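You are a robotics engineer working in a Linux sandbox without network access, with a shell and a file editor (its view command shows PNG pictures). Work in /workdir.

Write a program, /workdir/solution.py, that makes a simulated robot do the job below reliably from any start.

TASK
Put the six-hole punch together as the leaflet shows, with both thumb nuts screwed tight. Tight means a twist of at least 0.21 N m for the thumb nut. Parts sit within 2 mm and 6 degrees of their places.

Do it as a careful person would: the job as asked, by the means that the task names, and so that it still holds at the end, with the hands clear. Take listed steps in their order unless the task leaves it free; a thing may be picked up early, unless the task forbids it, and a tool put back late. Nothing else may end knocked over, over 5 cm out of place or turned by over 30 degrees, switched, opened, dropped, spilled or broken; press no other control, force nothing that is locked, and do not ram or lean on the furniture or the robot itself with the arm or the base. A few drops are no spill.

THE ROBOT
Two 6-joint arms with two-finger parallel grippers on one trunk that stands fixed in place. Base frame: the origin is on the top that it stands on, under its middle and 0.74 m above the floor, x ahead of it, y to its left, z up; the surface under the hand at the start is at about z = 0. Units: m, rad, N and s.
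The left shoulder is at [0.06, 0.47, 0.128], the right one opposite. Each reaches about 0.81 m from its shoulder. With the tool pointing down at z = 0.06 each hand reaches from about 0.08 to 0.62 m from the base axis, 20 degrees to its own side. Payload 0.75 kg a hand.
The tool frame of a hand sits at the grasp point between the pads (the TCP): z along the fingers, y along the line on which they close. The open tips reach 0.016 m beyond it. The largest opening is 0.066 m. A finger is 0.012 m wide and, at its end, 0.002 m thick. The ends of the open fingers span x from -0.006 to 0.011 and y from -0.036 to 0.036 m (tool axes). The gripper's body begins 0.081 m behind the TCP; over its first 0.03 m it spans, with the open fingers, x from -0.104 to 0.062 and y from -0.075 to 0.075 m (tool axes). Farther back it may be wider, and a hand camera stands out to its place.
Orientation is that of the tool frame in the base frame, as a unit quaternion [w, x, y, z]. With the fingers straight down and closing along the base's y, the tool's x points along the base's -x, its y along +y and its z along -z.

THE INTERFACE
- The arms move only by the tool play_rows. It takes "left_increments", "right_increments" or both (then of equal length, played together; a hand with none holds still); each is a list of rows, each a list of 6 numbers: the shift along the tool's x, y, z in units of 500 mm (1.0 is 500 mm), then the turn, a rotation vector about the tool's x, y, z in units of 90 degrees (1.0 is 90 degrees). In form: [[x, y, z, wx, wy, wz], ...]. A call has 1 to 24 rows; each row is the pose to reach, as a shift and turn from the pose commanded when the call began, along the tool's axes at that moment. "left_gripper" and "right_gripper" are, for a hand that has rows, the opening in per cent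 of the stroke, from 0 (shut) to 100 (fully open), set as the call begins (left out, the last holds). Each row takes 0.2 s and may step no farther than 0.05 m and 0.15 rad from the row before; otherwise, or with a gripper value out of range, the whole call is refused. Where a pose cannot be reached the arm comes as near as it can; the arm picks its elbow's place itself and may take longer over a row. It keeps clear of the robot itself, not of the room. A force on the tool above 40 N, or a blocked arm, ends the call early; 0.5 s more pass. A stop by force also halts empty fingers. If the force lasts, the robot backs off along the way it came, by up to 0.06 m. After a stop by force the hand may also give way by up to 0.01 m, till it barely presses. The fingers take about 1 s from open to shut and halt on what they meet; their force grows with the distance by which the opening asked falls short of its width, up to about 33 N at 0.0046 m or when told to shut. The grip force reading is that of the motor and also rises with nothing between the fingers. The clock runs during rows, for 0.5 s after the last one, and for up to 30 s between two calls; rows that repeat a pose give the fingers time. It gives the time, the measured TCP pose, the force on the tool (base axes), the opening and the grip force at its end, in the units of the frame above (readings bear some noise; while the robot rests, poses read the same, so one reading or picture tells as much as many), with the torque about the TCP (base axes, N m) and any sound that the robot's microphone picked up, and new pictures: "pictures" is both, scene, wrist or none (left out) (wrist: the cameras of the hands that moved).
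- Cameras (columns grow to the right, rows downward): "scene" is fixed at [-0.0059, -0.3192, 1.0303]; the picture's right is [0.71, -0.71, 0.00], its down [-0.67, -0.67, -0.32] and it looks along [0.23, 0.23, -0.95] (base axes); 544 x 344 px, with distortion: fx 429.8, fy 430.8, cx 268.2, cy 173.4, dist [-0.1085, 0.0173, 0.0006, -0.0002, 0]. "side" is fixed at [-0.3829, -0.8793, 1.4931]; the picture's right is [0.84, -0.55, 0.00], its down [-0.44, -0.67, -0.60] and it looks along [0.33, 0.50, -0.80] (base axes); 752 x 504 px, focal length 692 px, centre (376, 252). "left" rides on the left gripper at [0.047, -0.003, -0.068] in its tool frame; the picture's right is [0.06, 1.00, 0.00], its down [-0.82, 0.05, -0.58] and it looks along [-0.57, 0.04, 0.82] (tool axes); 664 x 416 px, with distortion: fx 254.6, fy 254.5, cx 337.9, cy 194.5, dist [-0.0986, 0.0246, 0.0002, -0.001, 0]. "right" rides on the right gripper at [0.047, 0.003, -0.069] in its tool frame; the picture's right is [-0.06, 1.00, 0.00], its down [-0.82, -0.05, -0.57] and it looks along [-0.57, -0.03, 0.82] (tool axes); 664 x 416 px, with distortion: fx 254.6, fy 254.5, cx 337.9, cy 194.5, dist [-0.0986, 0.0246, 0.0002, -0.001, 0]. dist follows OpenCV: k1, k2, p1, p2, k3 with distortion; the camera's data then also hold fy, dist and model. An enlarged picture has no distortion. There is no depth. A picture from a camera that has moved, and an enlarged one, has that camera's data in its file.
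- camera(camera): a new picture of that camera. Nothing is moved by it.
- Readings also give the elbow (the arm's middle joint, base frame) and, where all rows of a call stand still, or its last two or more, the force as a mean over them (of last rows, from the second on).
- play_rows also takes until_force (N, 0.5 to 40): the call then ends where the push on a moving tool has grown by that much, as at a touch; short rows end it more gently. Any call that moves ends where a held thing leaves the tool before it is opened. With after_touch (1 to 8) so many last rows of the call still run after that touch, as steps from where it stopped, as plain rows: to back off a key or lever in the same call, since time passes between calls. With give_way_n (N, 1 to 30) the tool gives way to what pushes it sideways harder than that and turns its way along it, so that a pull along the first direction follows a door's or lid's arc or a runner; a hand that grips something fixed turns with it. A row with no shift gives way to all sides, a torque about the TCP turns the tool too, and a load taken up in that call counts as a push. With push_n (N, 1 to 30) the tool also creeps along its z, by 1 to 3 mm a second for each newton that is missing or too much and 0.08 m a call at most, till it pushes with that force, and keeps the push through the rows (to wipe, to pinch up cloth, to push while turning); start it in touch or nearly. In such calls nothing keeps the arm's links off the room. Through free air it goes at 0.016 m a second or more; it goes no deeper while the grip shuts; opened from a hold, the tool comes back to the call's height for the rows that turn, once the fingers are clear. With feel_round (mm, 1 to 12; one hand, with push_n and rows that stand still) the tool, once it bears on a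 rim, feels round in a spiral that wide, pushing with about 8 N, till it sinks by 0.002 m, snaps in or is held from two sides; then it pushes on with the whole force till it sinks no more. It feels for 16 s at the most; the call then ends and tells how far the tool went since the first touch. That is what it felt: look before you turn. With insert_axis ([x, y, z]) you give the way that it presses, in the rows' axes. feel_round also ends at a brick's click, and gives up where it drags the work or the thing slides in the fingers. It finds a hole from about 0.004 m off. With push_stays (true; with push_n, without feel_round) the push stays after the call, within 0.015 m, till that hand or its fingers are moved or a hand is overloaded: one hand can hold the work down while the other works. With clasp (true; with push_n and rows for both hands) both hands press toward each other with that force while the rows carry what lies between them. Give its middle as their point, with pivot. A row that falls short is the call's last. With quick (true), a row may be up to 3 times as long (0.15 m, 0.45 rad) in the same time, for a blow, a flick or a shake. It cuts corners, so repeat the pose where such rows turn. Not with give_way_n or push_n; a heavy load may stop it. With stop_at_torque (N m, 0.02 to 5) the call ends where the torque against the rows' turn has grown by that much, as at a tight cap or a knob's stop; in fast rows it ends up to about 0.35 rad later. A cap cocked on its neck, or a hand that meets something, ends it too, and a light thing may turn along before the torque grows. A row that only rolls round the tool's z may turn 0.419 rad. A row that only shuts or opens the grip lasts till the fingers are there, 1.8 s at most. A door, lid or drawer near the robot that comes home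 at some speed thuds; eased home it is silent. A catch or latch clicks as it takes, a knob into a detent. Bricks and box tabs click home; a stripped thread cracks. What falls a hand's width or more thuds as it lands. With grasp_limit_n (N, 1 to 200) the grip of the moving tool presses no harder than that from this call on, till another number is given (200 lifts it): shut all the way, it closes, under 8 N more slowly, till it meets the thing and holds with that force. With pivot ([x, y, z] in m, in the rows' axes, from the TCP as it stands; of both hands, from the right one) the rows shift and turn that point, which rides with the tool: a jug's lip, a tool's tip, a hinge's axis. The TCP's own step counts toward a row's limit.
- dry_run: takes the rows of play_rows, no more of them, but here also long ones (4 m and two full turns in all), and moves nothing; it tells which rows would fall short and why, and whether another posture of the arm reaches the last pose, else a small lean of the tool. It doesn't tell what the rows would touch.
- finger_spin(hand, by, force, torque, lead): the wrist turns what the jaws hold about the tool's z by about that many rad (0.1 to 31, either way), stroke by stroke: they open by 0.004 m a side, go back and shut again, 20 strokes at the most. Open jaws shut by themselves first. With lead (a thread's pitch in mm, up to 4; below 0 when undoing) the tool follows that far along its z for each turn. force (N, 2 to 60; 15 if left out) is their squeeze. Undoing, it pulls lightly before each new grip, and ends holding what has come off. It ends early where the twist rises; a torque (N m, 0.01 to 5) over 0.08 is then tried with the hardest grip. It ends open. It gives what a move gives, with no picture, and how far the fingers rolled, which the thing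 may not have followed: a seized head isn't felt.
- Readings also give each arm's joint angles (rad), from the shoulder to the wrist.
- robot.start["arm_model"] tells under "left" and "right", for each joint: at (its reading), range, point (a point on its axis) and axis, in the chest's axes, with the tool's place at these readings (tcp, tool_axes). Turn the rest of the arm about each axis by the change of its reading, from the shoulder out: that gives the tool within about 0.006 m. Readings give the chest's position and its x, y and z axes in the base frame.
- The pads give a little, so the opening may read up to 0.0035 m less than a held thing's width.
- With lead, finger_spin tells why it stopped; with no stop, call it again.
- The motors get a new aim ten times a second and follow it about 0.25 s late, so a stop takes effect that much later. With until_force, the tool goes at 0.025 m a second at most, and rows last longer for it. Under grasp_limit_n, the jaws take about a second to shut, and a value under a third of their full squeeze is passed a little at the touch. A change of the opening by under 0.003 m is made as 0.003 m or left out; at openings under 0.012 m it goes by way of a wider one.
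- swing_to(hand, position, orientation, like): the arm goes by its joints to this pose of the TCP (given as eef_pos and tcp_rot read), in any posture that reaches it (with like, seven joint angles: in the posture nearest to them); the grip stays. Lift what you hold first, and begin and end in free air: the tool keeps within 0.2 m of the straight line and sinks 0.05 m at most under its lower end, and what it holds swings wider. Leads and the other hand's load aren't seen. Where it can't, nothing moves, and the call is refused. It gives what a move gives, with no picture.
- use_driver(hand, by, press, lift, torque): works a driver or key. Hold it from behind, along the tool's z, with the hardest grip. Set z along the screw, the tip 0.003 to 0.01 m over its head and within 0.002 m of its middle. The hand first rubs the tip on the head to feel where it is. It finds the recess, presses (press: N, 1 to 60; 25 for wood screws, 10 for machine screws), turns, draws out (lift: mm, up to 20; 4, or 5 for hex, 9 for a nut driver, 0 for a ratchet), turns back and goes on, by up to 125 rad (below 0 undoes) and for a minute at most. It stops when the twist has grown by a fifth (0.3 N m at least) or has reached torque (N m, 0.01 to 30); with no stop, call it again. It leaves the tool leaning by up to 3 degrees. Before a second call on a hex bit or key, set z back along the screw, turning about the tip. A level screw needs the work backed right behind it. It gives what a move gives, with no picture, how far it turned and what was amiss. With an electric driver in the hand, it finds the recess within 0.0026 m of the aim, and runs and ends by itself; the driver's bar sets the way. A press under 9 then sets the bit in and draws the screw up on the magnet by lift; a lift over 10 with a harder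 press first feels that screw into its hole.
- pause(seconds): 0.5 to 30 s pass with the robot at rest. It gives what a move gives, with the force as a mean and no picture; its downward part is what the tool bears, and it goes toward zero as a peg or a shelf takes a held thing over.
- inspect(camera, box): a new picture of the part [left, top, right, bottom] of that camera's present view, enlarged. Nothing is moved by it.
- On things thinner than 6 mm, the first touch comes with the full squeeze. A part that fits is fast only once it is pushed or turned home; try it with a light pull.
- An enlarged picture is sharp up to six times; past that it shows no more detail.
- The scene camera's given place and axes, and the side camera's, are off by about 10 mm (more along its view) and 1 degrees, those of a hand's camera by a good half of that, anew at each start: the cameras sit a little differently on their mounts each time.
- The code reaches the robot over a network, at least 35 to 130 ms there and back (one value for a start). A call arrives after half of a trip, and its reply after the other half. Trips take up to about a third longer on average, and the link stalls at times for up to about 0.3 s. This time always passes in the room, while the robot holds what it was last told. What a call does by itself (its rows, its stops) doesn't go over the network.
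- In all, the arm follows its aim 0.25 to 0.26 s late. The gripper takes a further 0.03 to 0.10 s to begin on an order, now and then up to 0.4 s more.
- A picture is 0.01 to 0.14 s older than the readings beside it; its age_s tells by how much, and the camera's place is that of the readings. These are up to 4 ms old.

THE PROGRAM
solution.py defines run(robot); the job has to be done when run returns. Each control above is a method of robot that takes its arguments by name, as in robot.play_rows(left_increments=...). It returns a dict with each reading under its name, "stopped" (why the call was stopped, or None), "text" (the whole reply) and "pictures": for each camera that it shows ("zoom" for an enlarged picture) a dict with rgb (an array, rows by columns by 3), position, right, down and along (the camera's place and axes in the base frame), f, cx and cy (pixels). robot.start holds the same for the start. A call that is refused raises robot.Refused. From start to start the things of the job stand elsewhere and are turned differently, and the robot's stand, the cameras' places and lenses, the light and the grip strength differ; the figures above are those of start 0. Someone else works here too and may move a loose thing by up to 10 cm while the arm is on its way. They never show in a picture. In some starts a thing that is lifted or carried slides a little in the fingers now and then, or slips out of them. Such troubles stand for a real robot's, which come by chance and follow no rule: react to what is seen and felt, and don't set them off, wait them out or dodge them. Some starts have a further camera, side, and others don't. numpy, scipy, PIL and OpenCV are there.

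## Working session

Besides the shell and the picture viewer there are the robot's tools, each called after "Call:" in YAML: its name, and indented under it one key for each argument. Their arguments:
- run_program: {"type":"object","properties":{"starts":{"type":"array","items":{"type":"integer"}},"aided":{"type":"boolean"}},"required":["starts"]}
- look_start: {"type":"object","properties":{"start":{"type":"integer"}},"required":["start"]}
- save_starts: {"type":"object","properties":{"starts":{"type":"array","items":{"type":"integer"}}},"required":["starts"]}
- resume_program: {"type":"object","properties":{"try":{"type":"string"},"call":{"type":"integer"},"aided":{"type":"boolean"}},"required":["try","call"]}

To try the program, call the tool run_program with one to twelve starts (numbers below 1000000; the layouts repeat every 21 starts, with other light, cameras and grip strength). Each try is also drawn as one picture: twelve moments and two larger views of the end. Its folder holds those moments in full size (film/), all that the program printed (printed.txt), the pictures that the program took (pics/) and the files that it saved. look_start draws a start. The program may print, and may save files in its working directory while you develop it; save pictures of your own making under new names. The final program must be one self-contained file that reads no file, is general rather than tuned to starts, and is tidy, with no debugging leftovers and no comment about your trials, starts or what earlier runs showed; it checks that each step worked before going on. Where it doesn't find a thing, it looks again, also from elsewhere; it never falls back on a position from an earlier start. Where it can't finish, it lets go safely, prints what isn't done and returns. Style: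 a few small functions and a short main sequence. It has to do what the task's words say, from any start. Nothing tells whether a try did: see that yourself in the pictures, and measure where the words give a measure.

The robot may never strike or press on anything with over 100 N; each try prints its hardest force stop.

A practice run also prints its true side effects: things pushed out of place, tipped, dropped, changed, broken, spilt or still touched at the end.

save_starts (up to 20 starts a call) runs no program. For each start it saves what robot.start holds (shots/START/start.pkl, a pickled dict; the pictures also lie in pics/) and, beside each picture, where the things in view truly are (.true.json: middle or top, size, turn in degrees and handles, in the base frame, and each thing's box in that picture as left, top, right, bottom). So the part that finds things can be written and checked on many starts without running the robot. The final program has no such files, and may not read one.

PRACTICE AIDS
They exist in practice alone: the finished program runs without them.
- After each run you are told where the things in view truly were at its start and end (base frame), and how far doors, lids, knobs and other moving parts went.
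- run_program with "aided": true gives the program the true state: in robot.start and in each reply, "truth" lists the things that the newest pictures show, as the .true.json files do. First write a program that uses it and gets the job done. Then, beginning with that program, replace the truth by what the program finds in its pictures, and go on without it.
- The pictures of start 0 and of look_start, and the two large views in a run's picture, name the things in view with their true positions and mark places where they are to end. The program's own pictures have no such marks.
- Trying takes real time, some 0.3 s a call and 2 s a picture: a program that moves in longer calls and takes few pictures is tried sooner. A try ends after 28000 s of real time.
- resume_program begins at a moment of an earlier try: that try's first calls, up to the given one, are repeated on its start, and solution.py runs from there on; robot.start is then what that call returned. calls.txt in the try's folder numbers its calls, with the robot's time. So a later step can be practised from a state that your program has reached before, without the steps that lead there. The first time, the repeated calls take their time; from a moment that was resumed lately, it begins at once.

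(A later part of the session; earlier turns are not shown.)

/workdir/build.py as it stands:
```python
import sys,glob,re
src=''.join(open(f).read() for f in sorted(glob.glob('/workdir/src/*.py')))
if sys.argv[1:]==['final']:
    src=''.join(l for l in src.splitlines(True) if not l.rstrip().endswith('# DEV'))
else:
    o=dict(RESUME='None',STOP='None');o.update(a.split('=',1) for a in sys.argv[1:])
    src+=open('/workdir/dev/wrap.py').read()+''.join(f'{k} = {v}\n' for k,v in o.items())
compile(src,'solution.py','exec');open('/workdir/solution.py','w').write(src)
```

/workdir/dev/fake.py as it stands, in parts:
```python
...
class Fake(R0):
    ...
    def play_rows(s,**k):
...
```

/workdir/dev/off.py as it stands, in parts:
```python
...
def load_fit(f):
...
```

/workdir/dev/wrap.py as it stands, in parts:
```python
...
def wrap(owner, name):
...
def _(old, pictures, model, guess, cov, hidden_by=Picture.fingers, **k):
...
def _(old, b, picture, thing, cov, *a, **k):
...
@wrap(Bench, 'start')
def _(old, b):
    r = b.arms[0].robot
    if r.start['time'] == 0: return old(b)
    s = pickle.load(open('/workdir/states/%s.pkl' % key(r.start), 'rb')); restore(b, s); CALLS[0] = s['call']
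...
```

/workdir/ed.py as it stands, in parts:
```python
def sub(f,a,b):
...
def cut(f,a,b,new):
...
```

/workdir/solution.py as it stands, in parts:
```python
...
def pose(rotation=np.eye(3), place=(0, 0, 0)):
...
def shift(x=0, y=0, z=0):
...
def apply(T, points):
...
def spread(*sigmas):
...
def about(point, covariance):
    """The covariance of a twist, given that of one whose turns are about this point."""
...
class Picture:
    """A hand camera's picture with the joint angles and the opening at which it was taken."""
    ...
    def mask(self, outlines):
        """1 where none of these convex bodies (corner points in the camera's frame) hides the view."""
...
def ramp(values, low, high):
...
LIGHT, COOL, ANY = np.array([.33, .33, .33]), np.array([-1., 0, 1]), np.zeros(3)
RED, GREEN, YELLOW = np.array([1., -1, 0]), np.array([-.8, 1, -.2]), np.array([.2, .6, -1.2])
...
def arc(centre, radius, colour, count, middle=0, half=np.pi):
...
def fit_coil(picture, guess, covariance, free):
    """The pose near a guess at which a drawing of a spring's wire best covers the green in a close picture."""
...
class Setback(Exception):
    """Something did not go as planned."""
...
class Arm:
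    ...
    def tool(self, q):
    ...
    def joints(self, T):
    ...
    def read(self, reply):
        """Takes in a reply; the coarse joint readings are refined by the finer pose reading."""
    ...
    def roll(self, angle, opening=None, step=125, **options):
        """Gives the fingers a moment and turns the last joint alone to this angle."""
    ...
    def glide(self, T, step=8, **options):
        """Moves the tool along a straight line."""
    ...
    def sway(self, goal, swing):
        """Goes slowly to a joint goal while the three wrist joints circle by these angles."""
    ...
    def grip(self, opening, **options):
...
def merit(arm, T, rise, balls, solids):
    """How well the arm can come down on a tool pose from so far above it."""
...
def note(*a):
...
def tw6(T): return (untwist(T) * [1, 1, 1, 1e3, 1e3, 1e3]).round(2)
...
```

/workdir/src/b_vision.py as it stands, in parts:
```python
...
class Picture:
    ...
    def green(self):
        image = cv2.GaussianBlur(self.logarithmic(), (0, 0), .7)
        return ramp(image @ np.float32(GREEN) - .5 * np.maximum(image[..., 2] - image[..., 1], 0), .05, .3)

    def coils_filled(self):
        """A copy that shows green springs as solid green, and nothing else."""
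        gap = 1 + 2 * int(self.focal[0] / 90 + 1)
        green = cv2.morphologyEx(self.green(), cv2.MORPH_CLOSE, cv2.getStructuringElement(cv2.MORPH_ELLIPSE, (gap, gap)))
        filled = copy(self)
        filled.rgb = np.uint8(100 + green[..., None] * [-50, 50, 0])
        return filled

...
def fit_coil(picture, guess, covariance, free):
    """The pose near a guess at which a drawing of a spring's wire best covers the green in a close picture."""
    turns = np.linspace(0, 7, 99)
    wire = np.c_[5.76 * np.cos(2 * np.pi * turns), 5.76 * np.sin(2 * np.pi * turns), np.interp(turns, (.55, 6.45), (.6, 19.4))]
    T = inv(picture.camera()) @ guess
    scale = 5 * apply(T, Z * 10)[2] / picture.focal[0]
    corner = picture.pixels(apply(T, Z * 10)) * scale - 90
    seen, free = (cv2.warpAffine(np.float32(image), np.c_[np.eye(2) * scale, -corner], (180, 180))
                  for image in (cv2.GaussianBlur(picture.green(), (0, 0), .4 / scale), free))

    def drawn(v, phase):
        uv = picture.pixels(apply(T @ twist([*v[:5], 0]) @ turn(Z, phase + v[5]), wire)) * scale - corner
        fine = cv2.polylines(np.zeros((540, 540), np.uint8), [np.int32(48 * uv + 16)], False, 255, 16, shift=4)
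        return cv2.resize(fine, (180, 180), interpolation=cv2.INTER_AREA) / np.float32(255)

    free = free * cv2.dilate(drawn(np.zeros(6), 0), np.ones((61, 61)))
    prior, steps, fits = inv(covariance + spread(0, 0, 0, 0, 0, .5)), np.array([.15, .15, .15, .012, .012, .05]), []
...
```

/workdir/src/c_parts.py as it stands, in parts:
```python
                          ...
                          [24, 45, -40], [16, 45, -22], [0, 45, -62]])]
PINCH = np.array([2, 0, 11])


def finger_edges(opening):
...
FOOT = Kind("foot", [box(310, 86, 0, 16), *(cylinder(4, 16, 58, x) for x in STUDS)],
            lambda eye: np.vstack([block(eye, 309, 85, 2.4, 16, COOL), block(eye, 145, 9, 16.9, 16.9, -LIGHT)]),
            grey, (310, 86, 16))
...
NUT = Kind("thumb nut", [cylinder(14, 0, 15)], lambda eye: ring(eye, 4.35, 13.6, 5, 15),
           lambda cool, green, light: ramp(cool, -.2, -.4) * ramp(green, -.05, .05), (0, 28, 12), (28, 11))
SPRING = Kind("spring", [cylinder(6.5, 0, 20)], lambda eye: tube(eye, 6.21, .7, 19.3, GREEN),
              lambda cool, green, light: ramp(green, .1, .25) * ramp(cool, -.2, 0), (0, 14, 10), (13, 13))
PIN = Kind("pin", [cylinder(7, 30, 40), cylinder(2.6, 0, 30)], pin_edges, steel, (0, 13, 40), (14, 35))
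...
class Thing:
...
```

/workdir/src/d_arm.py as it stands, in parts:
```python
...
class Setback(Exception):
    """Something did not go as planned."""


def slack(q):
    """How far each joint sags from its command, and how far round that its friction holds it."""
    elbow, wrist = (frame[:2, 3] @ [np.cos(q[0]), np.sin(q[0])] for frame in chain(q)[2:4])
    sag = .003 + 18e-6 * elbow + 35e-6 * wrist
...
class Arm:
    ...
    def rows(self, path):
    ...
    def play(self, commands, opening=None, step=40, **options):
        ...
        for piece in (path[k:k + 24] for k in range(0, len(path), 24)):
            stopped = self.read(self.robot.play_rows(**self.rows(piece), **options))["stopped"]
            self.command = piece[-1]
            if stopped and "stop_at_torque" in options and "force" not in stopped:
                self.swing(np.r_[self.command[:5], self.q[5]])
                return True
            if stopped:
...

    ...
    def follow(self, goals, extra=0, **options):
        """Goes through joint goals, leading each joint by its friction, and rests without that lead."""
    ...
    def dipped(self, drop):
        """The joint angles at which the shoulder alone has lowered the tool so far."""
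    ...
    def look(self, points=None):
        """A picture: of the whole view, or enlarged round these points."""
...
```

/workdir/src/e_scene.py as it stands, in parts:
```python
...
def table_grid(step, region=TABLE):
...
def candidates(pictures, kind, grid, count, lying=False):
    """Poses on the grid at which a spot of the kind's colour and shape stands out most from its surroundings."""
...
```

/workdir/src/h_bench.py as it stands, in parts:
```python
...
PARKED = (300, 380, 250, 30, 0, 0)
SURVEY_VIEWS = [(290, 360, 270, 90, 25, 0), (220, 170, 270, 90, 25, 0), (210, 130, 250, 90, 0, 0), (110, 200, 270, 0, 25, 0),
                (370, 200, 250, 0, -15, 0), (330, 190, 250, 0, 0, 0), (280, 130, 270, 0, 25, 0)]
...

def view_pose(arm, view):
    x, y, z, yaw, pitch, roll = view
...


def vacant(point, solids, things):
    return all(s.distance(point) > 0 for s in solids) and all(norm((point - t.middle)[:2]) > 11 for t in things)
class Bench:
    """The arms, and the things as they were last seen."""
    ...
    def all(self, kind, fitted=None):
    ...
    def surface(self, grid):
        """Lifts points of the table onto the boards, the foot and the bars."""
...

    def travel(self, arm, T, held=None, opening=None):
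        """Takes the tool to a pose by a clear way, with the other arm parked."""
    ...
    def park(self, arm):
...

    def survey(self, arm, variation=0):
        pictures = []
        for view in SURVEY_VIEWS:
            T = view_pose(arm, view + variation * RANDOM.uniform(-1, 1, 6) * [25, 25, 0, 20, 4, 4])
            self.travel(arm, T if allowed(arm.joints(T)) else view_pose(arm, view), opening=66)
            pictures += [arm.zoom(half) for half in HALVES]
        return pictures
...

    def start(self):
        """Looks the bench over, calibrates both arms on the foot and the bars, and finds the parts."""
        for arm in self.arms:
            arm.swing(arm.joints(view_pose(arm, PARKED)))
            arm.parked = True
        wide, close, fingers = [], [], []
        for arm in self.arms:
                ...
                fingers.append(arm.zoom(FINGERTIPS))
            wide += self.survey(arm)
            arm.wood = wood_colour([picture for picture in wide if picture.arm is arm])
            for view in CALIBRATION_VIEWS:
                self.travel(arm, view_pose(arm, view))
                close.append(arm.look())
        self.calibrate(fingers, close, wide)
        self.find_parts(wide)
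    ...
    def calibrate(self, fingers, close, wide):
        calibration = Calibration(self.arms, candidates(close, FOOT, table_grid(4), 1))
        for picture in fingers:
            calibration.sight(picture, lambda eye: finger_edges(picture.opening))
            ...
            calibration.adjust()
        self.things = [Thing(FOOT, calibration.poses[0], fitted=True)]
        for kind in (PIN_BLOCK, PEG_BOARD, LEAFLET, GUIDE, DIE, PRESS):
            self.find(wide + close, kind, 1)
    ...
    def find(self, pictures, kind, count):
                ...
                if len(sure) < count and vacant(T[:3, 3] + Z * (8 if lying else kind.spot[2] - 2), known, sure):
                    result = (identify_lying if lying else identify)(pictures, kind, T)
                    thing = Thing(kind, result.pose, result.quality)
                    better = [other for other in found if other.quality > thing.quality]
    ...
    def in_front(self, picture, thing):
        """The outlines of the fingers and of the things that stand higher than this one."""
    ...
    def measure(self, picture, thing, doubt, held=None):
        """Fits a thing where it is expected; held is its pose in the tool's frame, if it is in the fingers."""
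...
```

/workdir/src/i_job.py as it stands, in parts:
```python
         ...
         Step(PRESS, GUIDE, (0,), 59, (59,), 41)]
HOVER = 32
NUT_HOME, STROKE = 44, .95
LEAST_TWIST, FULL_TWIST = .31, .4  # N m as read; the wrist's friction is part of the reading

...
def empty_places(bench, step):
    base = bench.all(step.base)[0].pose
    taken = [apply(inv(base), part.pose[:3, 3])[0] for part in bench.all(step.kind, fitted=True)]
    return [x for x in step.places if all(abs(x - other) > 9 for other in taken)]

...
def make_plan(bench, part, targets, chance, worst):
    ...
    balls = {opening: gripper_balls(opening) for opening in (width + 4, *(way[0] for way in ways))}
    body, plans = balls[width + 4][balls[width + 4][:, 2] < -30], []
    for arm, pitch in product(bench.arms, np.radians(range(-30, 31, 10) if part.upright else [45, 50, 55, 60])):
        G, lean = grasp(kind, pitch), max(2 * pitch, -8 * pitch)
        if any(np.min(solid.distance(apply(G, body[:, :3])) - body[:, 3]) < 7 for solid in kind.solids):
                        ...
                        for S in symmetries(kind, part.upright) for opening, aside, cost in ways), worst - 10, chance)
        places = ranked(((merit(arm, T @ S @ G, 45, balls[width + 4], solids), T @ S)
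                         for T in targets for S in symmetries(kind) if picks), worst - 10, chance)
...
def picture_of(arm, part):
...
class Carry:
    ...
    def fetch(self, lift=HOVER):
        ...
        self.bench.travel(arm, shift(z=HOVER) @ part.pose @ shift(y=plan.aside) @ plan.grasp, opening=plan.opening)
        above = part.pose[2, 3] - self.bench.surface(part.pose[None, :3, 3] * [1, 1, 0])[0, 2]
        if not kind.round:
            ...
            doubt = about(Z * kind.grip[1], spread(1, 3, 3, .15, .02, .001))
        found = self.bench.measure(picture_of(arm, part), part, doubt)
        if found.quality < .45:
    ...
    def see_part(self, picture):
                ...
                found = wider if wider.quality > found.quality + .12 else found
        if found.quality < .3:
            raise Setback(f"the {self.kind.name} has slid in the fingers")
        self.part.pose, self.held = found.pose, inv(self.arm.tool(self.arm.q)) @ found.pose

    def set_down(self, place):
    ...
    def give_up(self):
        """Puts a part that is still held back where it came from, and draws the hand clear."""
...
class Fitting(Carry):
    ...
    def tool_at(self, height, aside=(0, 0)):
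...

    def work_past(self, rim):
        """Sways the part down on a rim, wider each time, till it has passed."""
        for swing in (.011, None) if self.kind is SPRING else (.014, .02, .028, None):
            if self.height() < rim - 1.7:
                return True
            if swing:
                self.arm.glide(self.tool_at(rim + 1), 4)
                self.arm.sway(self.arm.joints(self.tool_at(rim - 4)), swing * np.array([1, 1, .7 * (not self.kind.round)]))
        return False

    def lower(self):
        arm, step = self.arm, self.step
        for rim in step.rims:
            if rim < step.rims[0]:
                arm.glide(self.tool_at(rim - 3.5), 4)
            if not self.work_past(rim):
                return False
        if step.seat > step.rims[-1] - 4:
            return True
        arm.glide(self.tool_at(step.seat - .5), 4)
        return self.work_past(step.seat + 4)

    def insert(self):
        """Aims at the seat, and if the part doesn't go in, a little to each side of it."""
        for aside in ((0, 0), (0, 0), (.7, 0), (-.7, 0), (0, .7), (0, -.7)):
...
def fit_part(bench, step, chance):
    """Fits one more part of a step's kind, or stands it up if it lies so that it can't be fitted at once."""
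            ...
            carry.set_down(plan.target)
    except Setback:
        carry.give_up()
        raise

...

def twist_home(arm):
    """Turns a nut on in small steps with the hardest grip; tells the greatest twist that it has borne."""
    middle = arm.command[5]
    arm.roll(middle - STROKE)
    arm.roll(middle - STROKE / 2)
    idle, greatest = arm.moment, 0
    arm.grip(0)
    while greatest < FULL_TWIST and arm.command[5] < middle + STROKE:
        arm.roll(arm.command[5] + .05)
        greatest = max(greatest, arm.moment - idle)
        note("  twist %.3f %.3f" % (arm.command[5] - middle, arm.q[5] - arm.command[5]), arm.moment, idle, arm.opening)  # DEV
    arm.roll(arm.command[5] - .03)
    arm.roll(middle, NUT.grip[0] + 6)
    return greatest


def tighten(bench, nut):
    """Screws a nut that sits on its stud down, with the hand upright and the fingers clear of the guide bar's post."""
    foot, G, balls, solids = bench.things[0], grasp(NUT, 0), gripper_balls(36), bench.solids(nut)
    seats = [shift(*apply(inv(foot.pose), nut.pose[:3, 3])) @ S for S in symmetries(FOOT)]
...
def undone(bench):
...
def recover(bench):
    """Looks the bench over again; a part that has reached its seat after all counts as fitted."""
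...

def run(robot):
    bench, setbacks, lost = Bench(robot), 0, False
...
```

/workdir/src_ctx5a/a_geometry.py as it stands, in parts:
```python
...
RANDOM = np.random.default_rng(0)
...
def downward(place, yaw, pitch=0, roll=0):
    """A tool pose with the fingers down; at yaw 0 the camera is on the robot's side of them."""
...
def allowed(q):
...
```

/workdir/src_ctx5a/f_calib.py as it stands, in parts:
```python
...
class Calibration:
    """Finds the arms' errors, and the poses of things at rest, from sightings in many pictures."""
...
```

```bash
cd /workdir && cp -r src src_ctx6a
cat > e1.py <<'E'
from ed import *
J='src/i_job.py'
# --- bars through the stud's step
cut(J,'    def work_past(self, rim):','    def insert(self):','''    def work_past(self, rim):
        """Sways the part down past a rim, wider each time; a little way only, as a bar that catches at one end would wedge."""
        for depth, swing in ((4, .011),) if self.kind is SPRING else ((2.7, .013), (3.5, .016), (4, .022), (4, .028)):
            height = self.height()
            if height < rim - 1.7:
                return True
            if height < rim + 1.5:
                self.arm.glide(self.tool_at(rim + 1), 4)
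            self.arm.sway(self.arm.joints(self.tool_at(rim - depth)), swing * np.array([1, 1, .7 * (not self.kind.round)]))
        return self.height() < rim - 1.7

    def lower(self):
        arm, step = self.arm, self.step
        for rim in step.rims:
            if rim < step.rims[0]:
                arm.glide(self.tool_at(rim + (-3.5 if self.kind.round else 4.5)), 4)
            if not self.work_past(rim):
                return False
        if step.seat > step.rims[-1] - 4:
            return True
        arm.glide(self.tool_at(step.seat - .5), 4)
        return self.work_past(step.seat + 4)

''')
# --- twist
sub(J,"LEAST_TWIST, FULL_TWIST = .31, .4  # N m as read; the wrist's friction is part of the reading","LEAST_TWIST, FULL_TWIST = .31, .38  # N m as read, of which the wrist's friction takes about .05")
cut(J,'def twist_home(arm):','def tighten(','''def twist_home(arm):
    """Turns a nut on in small steps with the hardest grip, till the pads slip; tells the twist that it has borne."""
    middle = arm.command[5]
    arm.roll(middle - STROKE / 2)
    arm.grip(0)
    twists, borne, opening = [0], 0, arm.opening
    while borne < FULL_TWIST and arm.command[5] < middle + STROKE and arm.opening > opening - 1.3:
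        arm.roll(arm.command[5] + .04)
        twists.append(arm.moment)
        borne = np.mean(sorted(twists)[-2:])
        note("  twist %.3f %.3f" % (arm.command[5] - middle, arm.q[5] - arm.command[5]), arm.moment, arm.opening)  # DEV
        if borne > LEAST_TWIST and arm.moment < borne - .03:
            break
    arm.roll(arm.command[5] - .03)
    arm.roll(middle, NUT.grip[0] + 6)
    return borne


''')
# --- sight line
sub('src/c_parts.py','PINCH = np.array([2, 0, 11])\n','PINCH = np.array([2, 0, 11])\nSIGHT_LINE = np.linspace([14, 0, -10, 3], [38, 0, -52, 3], 8)  # balls between the camera and the pinch\n')
sub(J,"    body, plans = balls[width + 4][balls[width + 4][:, 2] < -30], []\n","    body, plans = balls[width + 4][balls[width + 4][:, 2] < -30], []\n    placing = np.vstack([balls[width + 4], *[SIGHT_LINE] * (kind in (SPRING, PIN))])\n")
sub(J,"merit(arm, T @ S @ G, 45, balls[width + 4], solids)","merit(arm, T @ S @ G, 45, placing, solids)")
# --- see_part
sub(J,'''        if found.quality < .3:
            raise Setback(f"the {self.kind.name} has slid in the fingers")
        self.part.pose, self.held = found.pose, inv(self.arm.tool(self.arm.q)) @ found.pose
''','''        if found.quality > .3:
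            self.part.pose, self.held = found.pose, inv(self.arm.tool(self.arm.q)) @ found.pose
''')
# --- fetch
cut(J,"        above = part.pose[2, 3] - self.bench.surface(","        found = self.bench.measure(picture_of(arm, part), part, doubt)",'''        pinch = apply(part.pose, Z * kind.grip[1])
        above = pinch[2] - (kind.grip[1] if part.upright else kind.grip[0] / 2) - self.bench.surface(pinch * [[1, 1, 0]])[0, 2]
        resting = (kind is SPRING or not part.upright) and abs(above) < 3.5  # one picture shows their height poorly
        part.pose = shift(z=-above * resting) @ part.pose
        if not kind.round:
            doubt = spread(3, 3, 1.5, .002, .01, .01)
        elif part.upright:
            doubt = spread(3, 3, .2 if resting else 1, .002, .002, .001)
        else:
            doubt = about(Z * kind.grip[1], spread(.2 if resting else 1, 3, 3, .15, .02, .001))
''')
# --- levels
H='src/h_bench.py'
sub(H,'''    def travel(self, arm, T, held=None, opening=None):''','''    def on_surfaces(self, T):
        """T, set on each of the surfaces that are near it."""
        heights = self.surface(arc(T[:3, 3] * [1, 1, 0], 8, ANY, 8)[:, :3])[:, 2]
        return [shift(z=z - T[2, 3]) @ T for z in np.unique(heights)]

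    def travel(self, arm, T, held=None, opening=None):''')
sub(H,'''                    result = (identify_lying if lying else identify)(pictures, kind, T)
''','''                    result = max(((identify_lying if lying else identify)(pictures, kind, S)
                                  for S in (self.on_surfaces(T) if kind.round else [T])), key=lambda f: f.quality)
''')
E
python3 e1.py && cat ed.py && python3 build.py && cat > dev/s13.py <<'E'
exec(open('/workdir/solution.py').read());exec(open('/workdir/dev/off.py').read())
def mk(lo,hi,k):
    def green(self):
        image = cv2.GaussianBlur(np.log(self.rgb.astype(np.float32) + k), (0, 0), .7)
        return ramp(image @ np.float32(GREEN) - .5 * np.maximum(image[..., 2] - image[..., 1], 0), lo, hi)
    return green
V=[(.05,.3,12),(.02,.17,12),(-.01,.1,12)];R=[]
fs=sorted(glob.glob('/workdir/runs/01[34]_start*/fits/*_spring.pkl'))[int(sys.argv[1])::6]
for f in fs:
    b,P,t,d=load_fit(f);p=P[0];free=p.mask(b.in_front(p,t))
    if d['held'] is None: cov=spread(3,3,.5,.002,.002,.001)
    else: cov=about(Z*13,spread(1.5,.3,.25,.005,.1,.0003))
    r=[]
    for v in V: Picture.green=mk(*v);r.append(fit_coil(p,t.pose,cov,free))
    R.append([d['held'] is not None]+[x.quality for x in r])
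    if min(R[-1][1:])<.5: print(f[14:-11],np.array(R[-1][1:]),tw6(inv(r[0].pose)@r[1].pose)[:5])
R=np.array(R)
for h in (0,1): print(h,np.percentile(R[R[:,0]==h,1:],[10,50],axis=0).ravel())
E
export OMP_NUM_THREADS=1; time (python3 dev/s13.py 0 > v/o0 & python3 dev/s13.py 3 > v/o1; wait); cat v/o0 v/o1
```

```text
def sub(f,a,b):
    f='/workdir/'+f;s=open(f).read(); assert s.count(a)==1,(f,a,s.count(a)); open(f,'w').write(s.replace(a,b))
def cut(f,a,b,new):
    f='/workdir/'+f;s=open(f).read(); i=s.index(a); j=s.index(b,i) if b else len(s); open(f,'w').write(s[:i]+new+s[j:])
013_start0/fits/0673 [0.63 0.54 0.46] [ 0.01 -0.02  0.07  0.42 -0.26]
013_start1/fits/0504 [0.31 0.33 0.35] [ 0.22 -0.04 -0.44 -0.37  0.08]
013_start16/fits/0467 [0.64 0.57 0.43] [ 0.06 -0.02 -0.09 -0.6  -5.83]
014_start11/fits/0525 [0.15 0.44 0.66] [-1.51 -0.4   0.13 -4.03 99.43]
0 [0.69 0.66 0.63 0.84 0.82 0.76]
1 [0.52 0.7  0.73 0.75 0.8  0.8 ]
014_start4/fits/0424 [0.07 0.16 0.18] [-0.54  0.15  0.02  0.53 40.61]
0 [0.82 0.79 0.72 0.84 0.82 0.79]
1 [0.54 0.74 0.73 0.73 0.8  0.8 ]
real	0m36.880s
user	1m12.207s
sys	0m0.560s
```

```bash
cd /workdir && cat > e2.py <<'E'
from ed import *
V='src/b_vision.py';J='src/i_job.py';H='src/h_bench.py';A='src/d_arm.py'
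sub(V,"    def green(self):\n","    def green(self, full):\n")
sub(V,"np.maximum(image[..., 2] - image[..., 1], 0), .05, .3)","np.maximum(image[..., 2] - image[..., 1], 0), full / 6, full)")
sub(V,"cv2.morphologyEx(self.green(),","cv2.morphologyEx(self.green(.3),")
sub(V,"picture.green(), (0, 0)","picture.green(.17), (0, 0)")
sub(J,'''    base = bench.all(step.base)[0].pose
    taken = [apply(inv(base), part.pose[:3, 3])[0] for part in bench.all(step.kind, fitted=True)]
''','''    taken = [apply(inv(base.pose), part.pose[:3, 3])[0]
             for base, part in product(bench.all(step.base), bench.all(step.kind, fitted=True))]
''')
sub(J,'''    except Setback:
        carry.give_up()
''','''    except TROUBLES:
        carry.give_up()
''')
sub(A,'''    """Something did not go as planned."""

''','''    """Something did not go as planned."""


TROUBLES = (Setback, ValueError)  # the second comes of a fit that finds nothing to hold on to

''')
sub(A,'''            stopped = self.read(self.robot.play_rows(**self.rows(piece), **options))["stopped"]
''','''            try:
                stopped = self.read(self.robot.play_rows(**self.rows(piece), **options))["stopped"]
            except self.robot.Refused as refusal:
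                stopped = f"refused: {refusal}"
''')
sub(A,'''if stopped and "stop_at_torque" in options and "force" not in stopped:''','''if stopped and "stop_at_torque" in options and "torque" in stopped:''')
cut(J,'def run(robot):',None,'''def advance(bench, chance):
    """Does the next thing that the leaflet asks for."""
    slack_nuts = [nut for nut in bench.all(NUT, fitted=True) if not nut.tight]
    if slack_nuts:
        tighten(bench, slack_nuts[0])
    else:
        fit_part(bench, undone(bench)[0], chance)


def finish(bench):
    """Takes both hands away and says what is left to do."""
    for arm in bench.arms:
        try:
            bench.park(arm)
        except TROUBLES:
            arm.follow([arm.dipped(-100)])
    left = [step.kind.name for step in undone(bench)]
    left += ["tightening a thumb nut" for nut in bench.all(NUT, fitted=True) if not nut.tight]
    print("Not done: " + ", ".join(left) if left else "The punch is put together.")


def run(robot):
    bench, setbacks, lost = Bench(robot), 0, False
    while undone(bench) and setbacks < MOST_SETBACKS:
        try:
            if not bench.things:
                bench.start(variation=min(setbacks, 1))
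            elif lost:
                recover(bench)
            else:
                advance(bench, chance=min(setbacks, 2))
            lost = False
        except TROUBLES as trouble:
            note("SETBACK", trouble, "" if isinstance(trouble, Setback) else traceback.format_exc())  # DEV
            print("Setback:", str(trouble)[:90])
            setbacks, lost = setbacks + 1, True
    finish(bench)
''')
sub(J,"HOVER = 32\n","HOVER = 32\nMOST_SETBACKS = 7\n")
sub(H,"    def start(self):","    def start(self, variation):")
sub(H,"            wide += self.survey(arm)\n","            wide += self.survey(arm, variation)\n")
sub(H,'''                self.travel(arm, view_pose(arm, view))
                close.append(arm.look())
''','''                self.travel(arm, view_pose(arm, view, variation))
                close.append(arm.look())
''')
cut(H,'def view_pose(arm, view):','def vacant(','''def view_pose(arm, view, variation=0):
    """The tool pose of a view; with variation, one near it if that is in reach."""
    x, y, z, yaw, pitch, roll = view + variation * RANDOM.uniform(-1, 1, 6) * [25, 25, 0, 20, 4, 4]
    T = downward((x, y * arm.sign, z), *np.radians([-yaw * arm.sign, pitch, -roll * arm.sign]))
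    return view_pose(arm, view) if variation and not allowed(arm.joints(T)) else T


''')
sub(H,'''    def survey(self, arm, variation=0):
        pictures = []
        for view in SURVEY_VIEWS:
            T = view_pose(arm, view + variation * RANDOM.uniform(-1, 1, 6) * [25, 25, 0, 20, 4, 4])
            self.travel(arm, T if allowed(arm.joints(T)) else view_pose(arm, view), opening=66)
''','''    def survey(self, arm, variation):
        pictures = []
        for view in SURVEY_VIEWS:
            self.travel(arm, view_pose(arm, view, variation), opening=66)
''')
sub(H,'''        calibration = Calibration(self.arms, candidates(close, FOOT, table_grid(4), 1))
        for picture in fingers:''','''        guesses = candidates(close, FOOT, table_grid(4), 1)
        if not guesses:
            raise Setback("the foot is not to be seen")
        calibration = Calibration(self.arms, guesses)
        for picture in fingers:''')
sub(H,'''        self.things = [Thing(FOOT, calibration.poses[0], fitted=True)]
''','''        if min(sum(s[0].arm is arm and s[1] == 0 for s in calibration.sightings) for arm in self.arms) < 3:
            raise Setback("the foot does not show clearly")
        self.things = [Thing(FOOT, calibration.poses[0], fitted=True)]
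''')
sub(H,'''        for arm in self.arms:
            arm.swing(arm.joints(view_pose(arm, PARKED)))
''','''        for arm in self.arms:
            arm.errors = np.zeros(18)
            arm.swing(arm.joints(view_pose(arm, PARKED)))
''')
sub('dev/wrap.py','''def _(old, b):
    r = b.arms[0].robot
    if r.start['time'] == 0: return old(b)''','''def _(old, b, **k):
    r = b.arms[0].robot
    if r.start['time'] == 0: return old(b, **k)''')
E
python3 e2.py && python3 build.py && cat dev/fake.py && export OMP_NUM_THREADS=1 && time python3 dev/fake.py 009_start16 | tail -5
```

```text
# offline smoke test with a kinematic fake robot: fake.py run [run...]
exec(open('/workdir/solution.py').read());exec(open('/workdir/dev/off.py').read())
D='/workdir/v/fake_'+os.path.basename(sys.argv[1]);os.makedirs(D,exist_ok=True);os.chdir(D)
class Fake(R0):
    class Refused(Exception): pass
    t=1.;rows=0
    def reply(s):
        r=dict(time=s.t,stopped=None,text='',pictures={})
        for a in s.b.arms:
            q=s.q[a.side];T=a.shoulder@chain(q)[-1]
            r.update({a.side+'_'+k:v for k,v in dict(eef_pos=T[:3,3]/1000,tcp_rot=np.roll(Rotation.from_matrix(T[:3,:3]).as_quat(),1),grip_width=s.w[a.side]/1000,gripper_force=0,wrist_force=[0,0,0],moment=[0,0,s.t*.1]).items()})
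            r[a.side+'_joint angles']=np.insert(q*[-a.sign,1,1,-a.sign,1,-a.sign],2,0)
        return r
    def goto(s,side,c):
        assert np.isfinite(c).all(),'unreachable row'
        sag,fr=slack(c);s.q[side]=np.clip(s.q[side],c+sag-fr,c+sag+fr);s.c[side]=c
    def play_rows(s,**k):
        for a in s.b.arms:
            rows=k.get(a.side+'_increments')
            if rows:
                assert len(rows)<=24;T0=chain(s.c[a.side])[-1];last=np.eye(4)
                for r in rows:
                    D=twist(np.array(r)*ROW_UNITS);d=untwist(inv(last)@D);last=D
                    assert norm(d[:3])<50 and norm(d[3:])<(.419 if norm(d[:5])<1e-6 else .15)
                    s.goto(a.side,inverse_kinematics(T0@D));s.t+=.2
                g=k.get(a.side+'_gripper')
                if g is not None:
                    p=apply(a.tool(s.q[a.side]),PINCH);near=[t for t in s.b.things if t.kind.grip and norm(apply(t.pose,Z*t.kind.grip[1])-p)<9.5]
                    s.w[a.side]=max(g*.66,near[0].kind.grip[0]-1 if near else 0)
        s.t+=.5
        if 'stop_at_torque' in k:
            for n in s.b.all(NUT,True):
                n.n=getattr(n,'n',0)+1;n.low=n.n>8
                if not n.tight and n.n>14: return s.reply()|dict(stopped='twist')
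        return s.reply()
    def swing_to(s,hand,like,**k):
        a=s.b.arms[hand=='right'];s.goto(hand,np.delete(like,2)*[-a.sign,1,1,-a.sign,1,-a.sign]);s.t+=1;return s.reply()
    def pause(s,seconds): s.t+=seconds;return s.reply()
    def finger_spin(s,hand,by,lead=0,**k):
        a=s.b.arms[hand=='right'];T=a.tool(s.q[hand]);T[2,3]=max(64,T[2,3]-by/6.28*lead);s.q[hand]=a.joints(T);s.w[hand]=36;n=min(s.b.all(NUT),key=lambda n:norm(n.pose[:3,3]-T[:3,3]));n.low=1;return s.reply()|dict(stopped='twist')
    def camera(s,camera): return dict(text='',pictures={camera:R0.start['pictures'][camera]})
    def inspect(s,camera,box): return dict(text='',pictures=dict(zoom=R0.start['pictures'][camera]))
    def dry_run(s,**k): return dict(text='every row is in reach')
S=[detected(r) if not r.endswith('.pkl') else pickle.load(open(r,'rb')) for r in sys.argv[1:]]
Bench.measure=lambda b,p,t,*a,**k:Fit(t.pose@shift(z=44-t.pose[2,3]) if getattr(t,'low',0) else t.pose,np.eye(6),.9)
checkpoint=lambda b:0
for s in S:
    r=Fake();b=r.b=bench_of(s,Spy(r));r.q={a.side:a.q for a in b.arms};r.c={a.side:a.command for a in b.arms};r.w={a.side:a.opening for a in b.arms}
    Bench.start=lambda b:0;Bench.__new__=lambda c,*a:b;init=Bench.__init__;Bench.__init__=lambda *a:None
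    open('log.txt','w');t=time.time();CALLS[0]=0;run(r);Bench.__init__=init;Bench.__new__=lambda c,*a:object.__new__(c)
    L=open('log.txt').read().split('\n');print('time',round(r.t),'calls',CALLS[0],'cpu',round(time.time()-t))
    if os.environ.get('V'): print('\n'.join(l for l in L if 'PLAN' in l or 'merit' in l or 'SETB' in l))
    else: print(' '.join(l.split()[-1] for l in L if 'merit' in l))
Setback: the left arm has no clear way
Setback: the left arm has no clear way
Not done: die plate, spacer collar, guide bar, thumb nut, spring, pin, press bar
time 1253 calls 712 cpu 490
-4.34
real	8m9.944s
user	7m34.078s
sys	0m39.230s
```

```bash
cd /workdir && head -40 v/fake_009_start16/log.txt | cut -c1-170
```

```text
   0 merit -4.34
   1 PLAN die plate right pick [278.5 -68.5  12.3  90.9] pitch 0 to [184. -44.  16.  88.] open 37 0 0s 1
   5     err [ 0.2  -0.12 -0.01 -0.02 -0.02 -0.08]
   5   settle 0 [-0.16  0.09  0.  ] [0. 0. 1.]
   6   grip 0 29.0 0
  10     err [ 1.07  1.63  0.    1.31 -0.48 -0.52]
  11     err [ 0.69  0.57  0.    1.07 -0.39 -0.46]
  12     err [ 0.54  0.13  0.    0.97 -0.36 -0.43]
  12   settle 2 [-0.14 -0.08  0.06] [-8.  2.  0.]
  14   at [ -0.6   0.3  54.1   0.  -14.5   3.6] [0, 0, 0]
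  16   at [ 0.1  0.1 47.7  0.   0.3 -0.1] [0, 0, 0]
  18   at [ 0.4 -0.7 43.4 -0.1  6.  -4.7] [0, 0, 0]
  21   at [ 0.4 -0.6 42.3 -0.1  5.5 -4.1] [0, 0, 0]
  24   at [ 0.5 -0.5 42.1 -0.1  6.1 -4. ] [0, 0, 0]
  27   at [ 0.5 -0.5 42.1 -0.1  6.2 -3.9] [0, 0, 0]
  31     err [ 0.48  1.84  0.    1.37 -0.35 -0.12]
  32     err [ 0.1   0.78  0.    1.12 -0.26 -0.05]
  33     err [-0.05  0.34  0.    1.02 -0.22 -0.03]
  34     err [-0.12  0.16  0.    0.98 -0.21 -0.02]
  34   settle 3 [ 0.13 -0.08  0.06] [-8.  1. -1.]
  36   at [ -0.5   0.   54.1   0.  -14.4   2.3] [0, 0, 0]
  38   at [ 0.  -0.1 47.7  0.   0.1 -1.2] [0, 0, 0]
  40   at [ 0.5 -0.4 43.4  0.   6.3 -3.3] [0, 0, 0]
  43   at [ 0.5 -0.4 42.3  0.   5.7 -3.2] [0, 0, 0]
  46   at [ 0.5 -0.4 42.1  0.   6.3 -3.3] [0, 0, 0]
  49   at [ 0.5 -0.4 42.1  0.   6.3 -3.3] [0, 0, 0]
  53     err [ 0.1   1.94  0.    1.36 -0.35 -0.15]
  54     err [-0.28  0.88  0.    1.11 -0.26 -0.09]
  55     err [-0.43  0.45  0.    1.02 -0.23 -0.07]
  56     err [-0.49  0.26  0.    0.97 -0.21 -0.05]
  56   settle 3 [ 0.28 -0.12  0.06] [-8.  1. -1.]
  58   at [ -0.6  -0.2  54.1   0.  -14.4   2.4] [0, 0, 0]
  60   at [ 0.  -0.3 47.6  0.   0.1 -1.1] [0, 0, 0]
  62   at [ 0.5 -0.5 43.4 -0.1  6.3 -3.4] [0, 0, 0]
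  65   at [ 0.4 -0.5 42.3 -0.1  5.7 -3.2] [0, 0, 0]
  68   at [ 0.5 -0.5 42.1 -0.1  6.3 -3.4] [0, 0, 0]
  71   at [ 0.5 -0.5 42.1 -0.1  6.3 -3.3] [0, 0, 0]
  75     err [ 0.93  1.71  0.    1.36 -0.36 -0.31]
  76     err [ 0.55  0.64  0.    1.12 -0.27 -0.25]
  77     err [ 0.39  0.2   0.    1.02 -0.23 -0.22]
```

```bash
cd /workdir && sed -i 's/((2.7, .013), (3.5, .016), (4, .022), (4, .028))/((2.7, .013), (3.5, .016), (4.5, .022), (6, .028))/' src/i_job.py && sed -i "s/sag,fr=slack(c);s.q/sag,fr=slack(c);fr=fr*[1,.85,1,1,1,1];s.q/; s/stopped='twist')/stopped='torque')/" dev/fake.py && python3 build.py && export OMP_NUM_THREADS=1 && (timeout 400 python3 dev/fake.py 009_start16 > v/o0 & timeout 400 python3 dev/fake.py 009_start3 > v/o1; wait); tail -n 4 v/o0 v/o1
```

```text
==> v/o0 <==
The punch is put together.
time 1037 calls 588 cpu 24
-4.34 0.62 2.86 4.02 5.66 5.22 3.44 4.93 3.84 0.87 0.99 1.26 -0.39 2.48 3.2 2.53 3.07 2.6 3.33

==> v/o1 <==
The punch is put together.
time 1057 calls 606 cpu 23
-1.1 3.01 2.89 -3.0 5.81 5.38 2.92 4.37 4.75 2.95 0.76 -0.76 4.36 3.14 3.27 3.29 2.19 1.79 2.4 3.04
```

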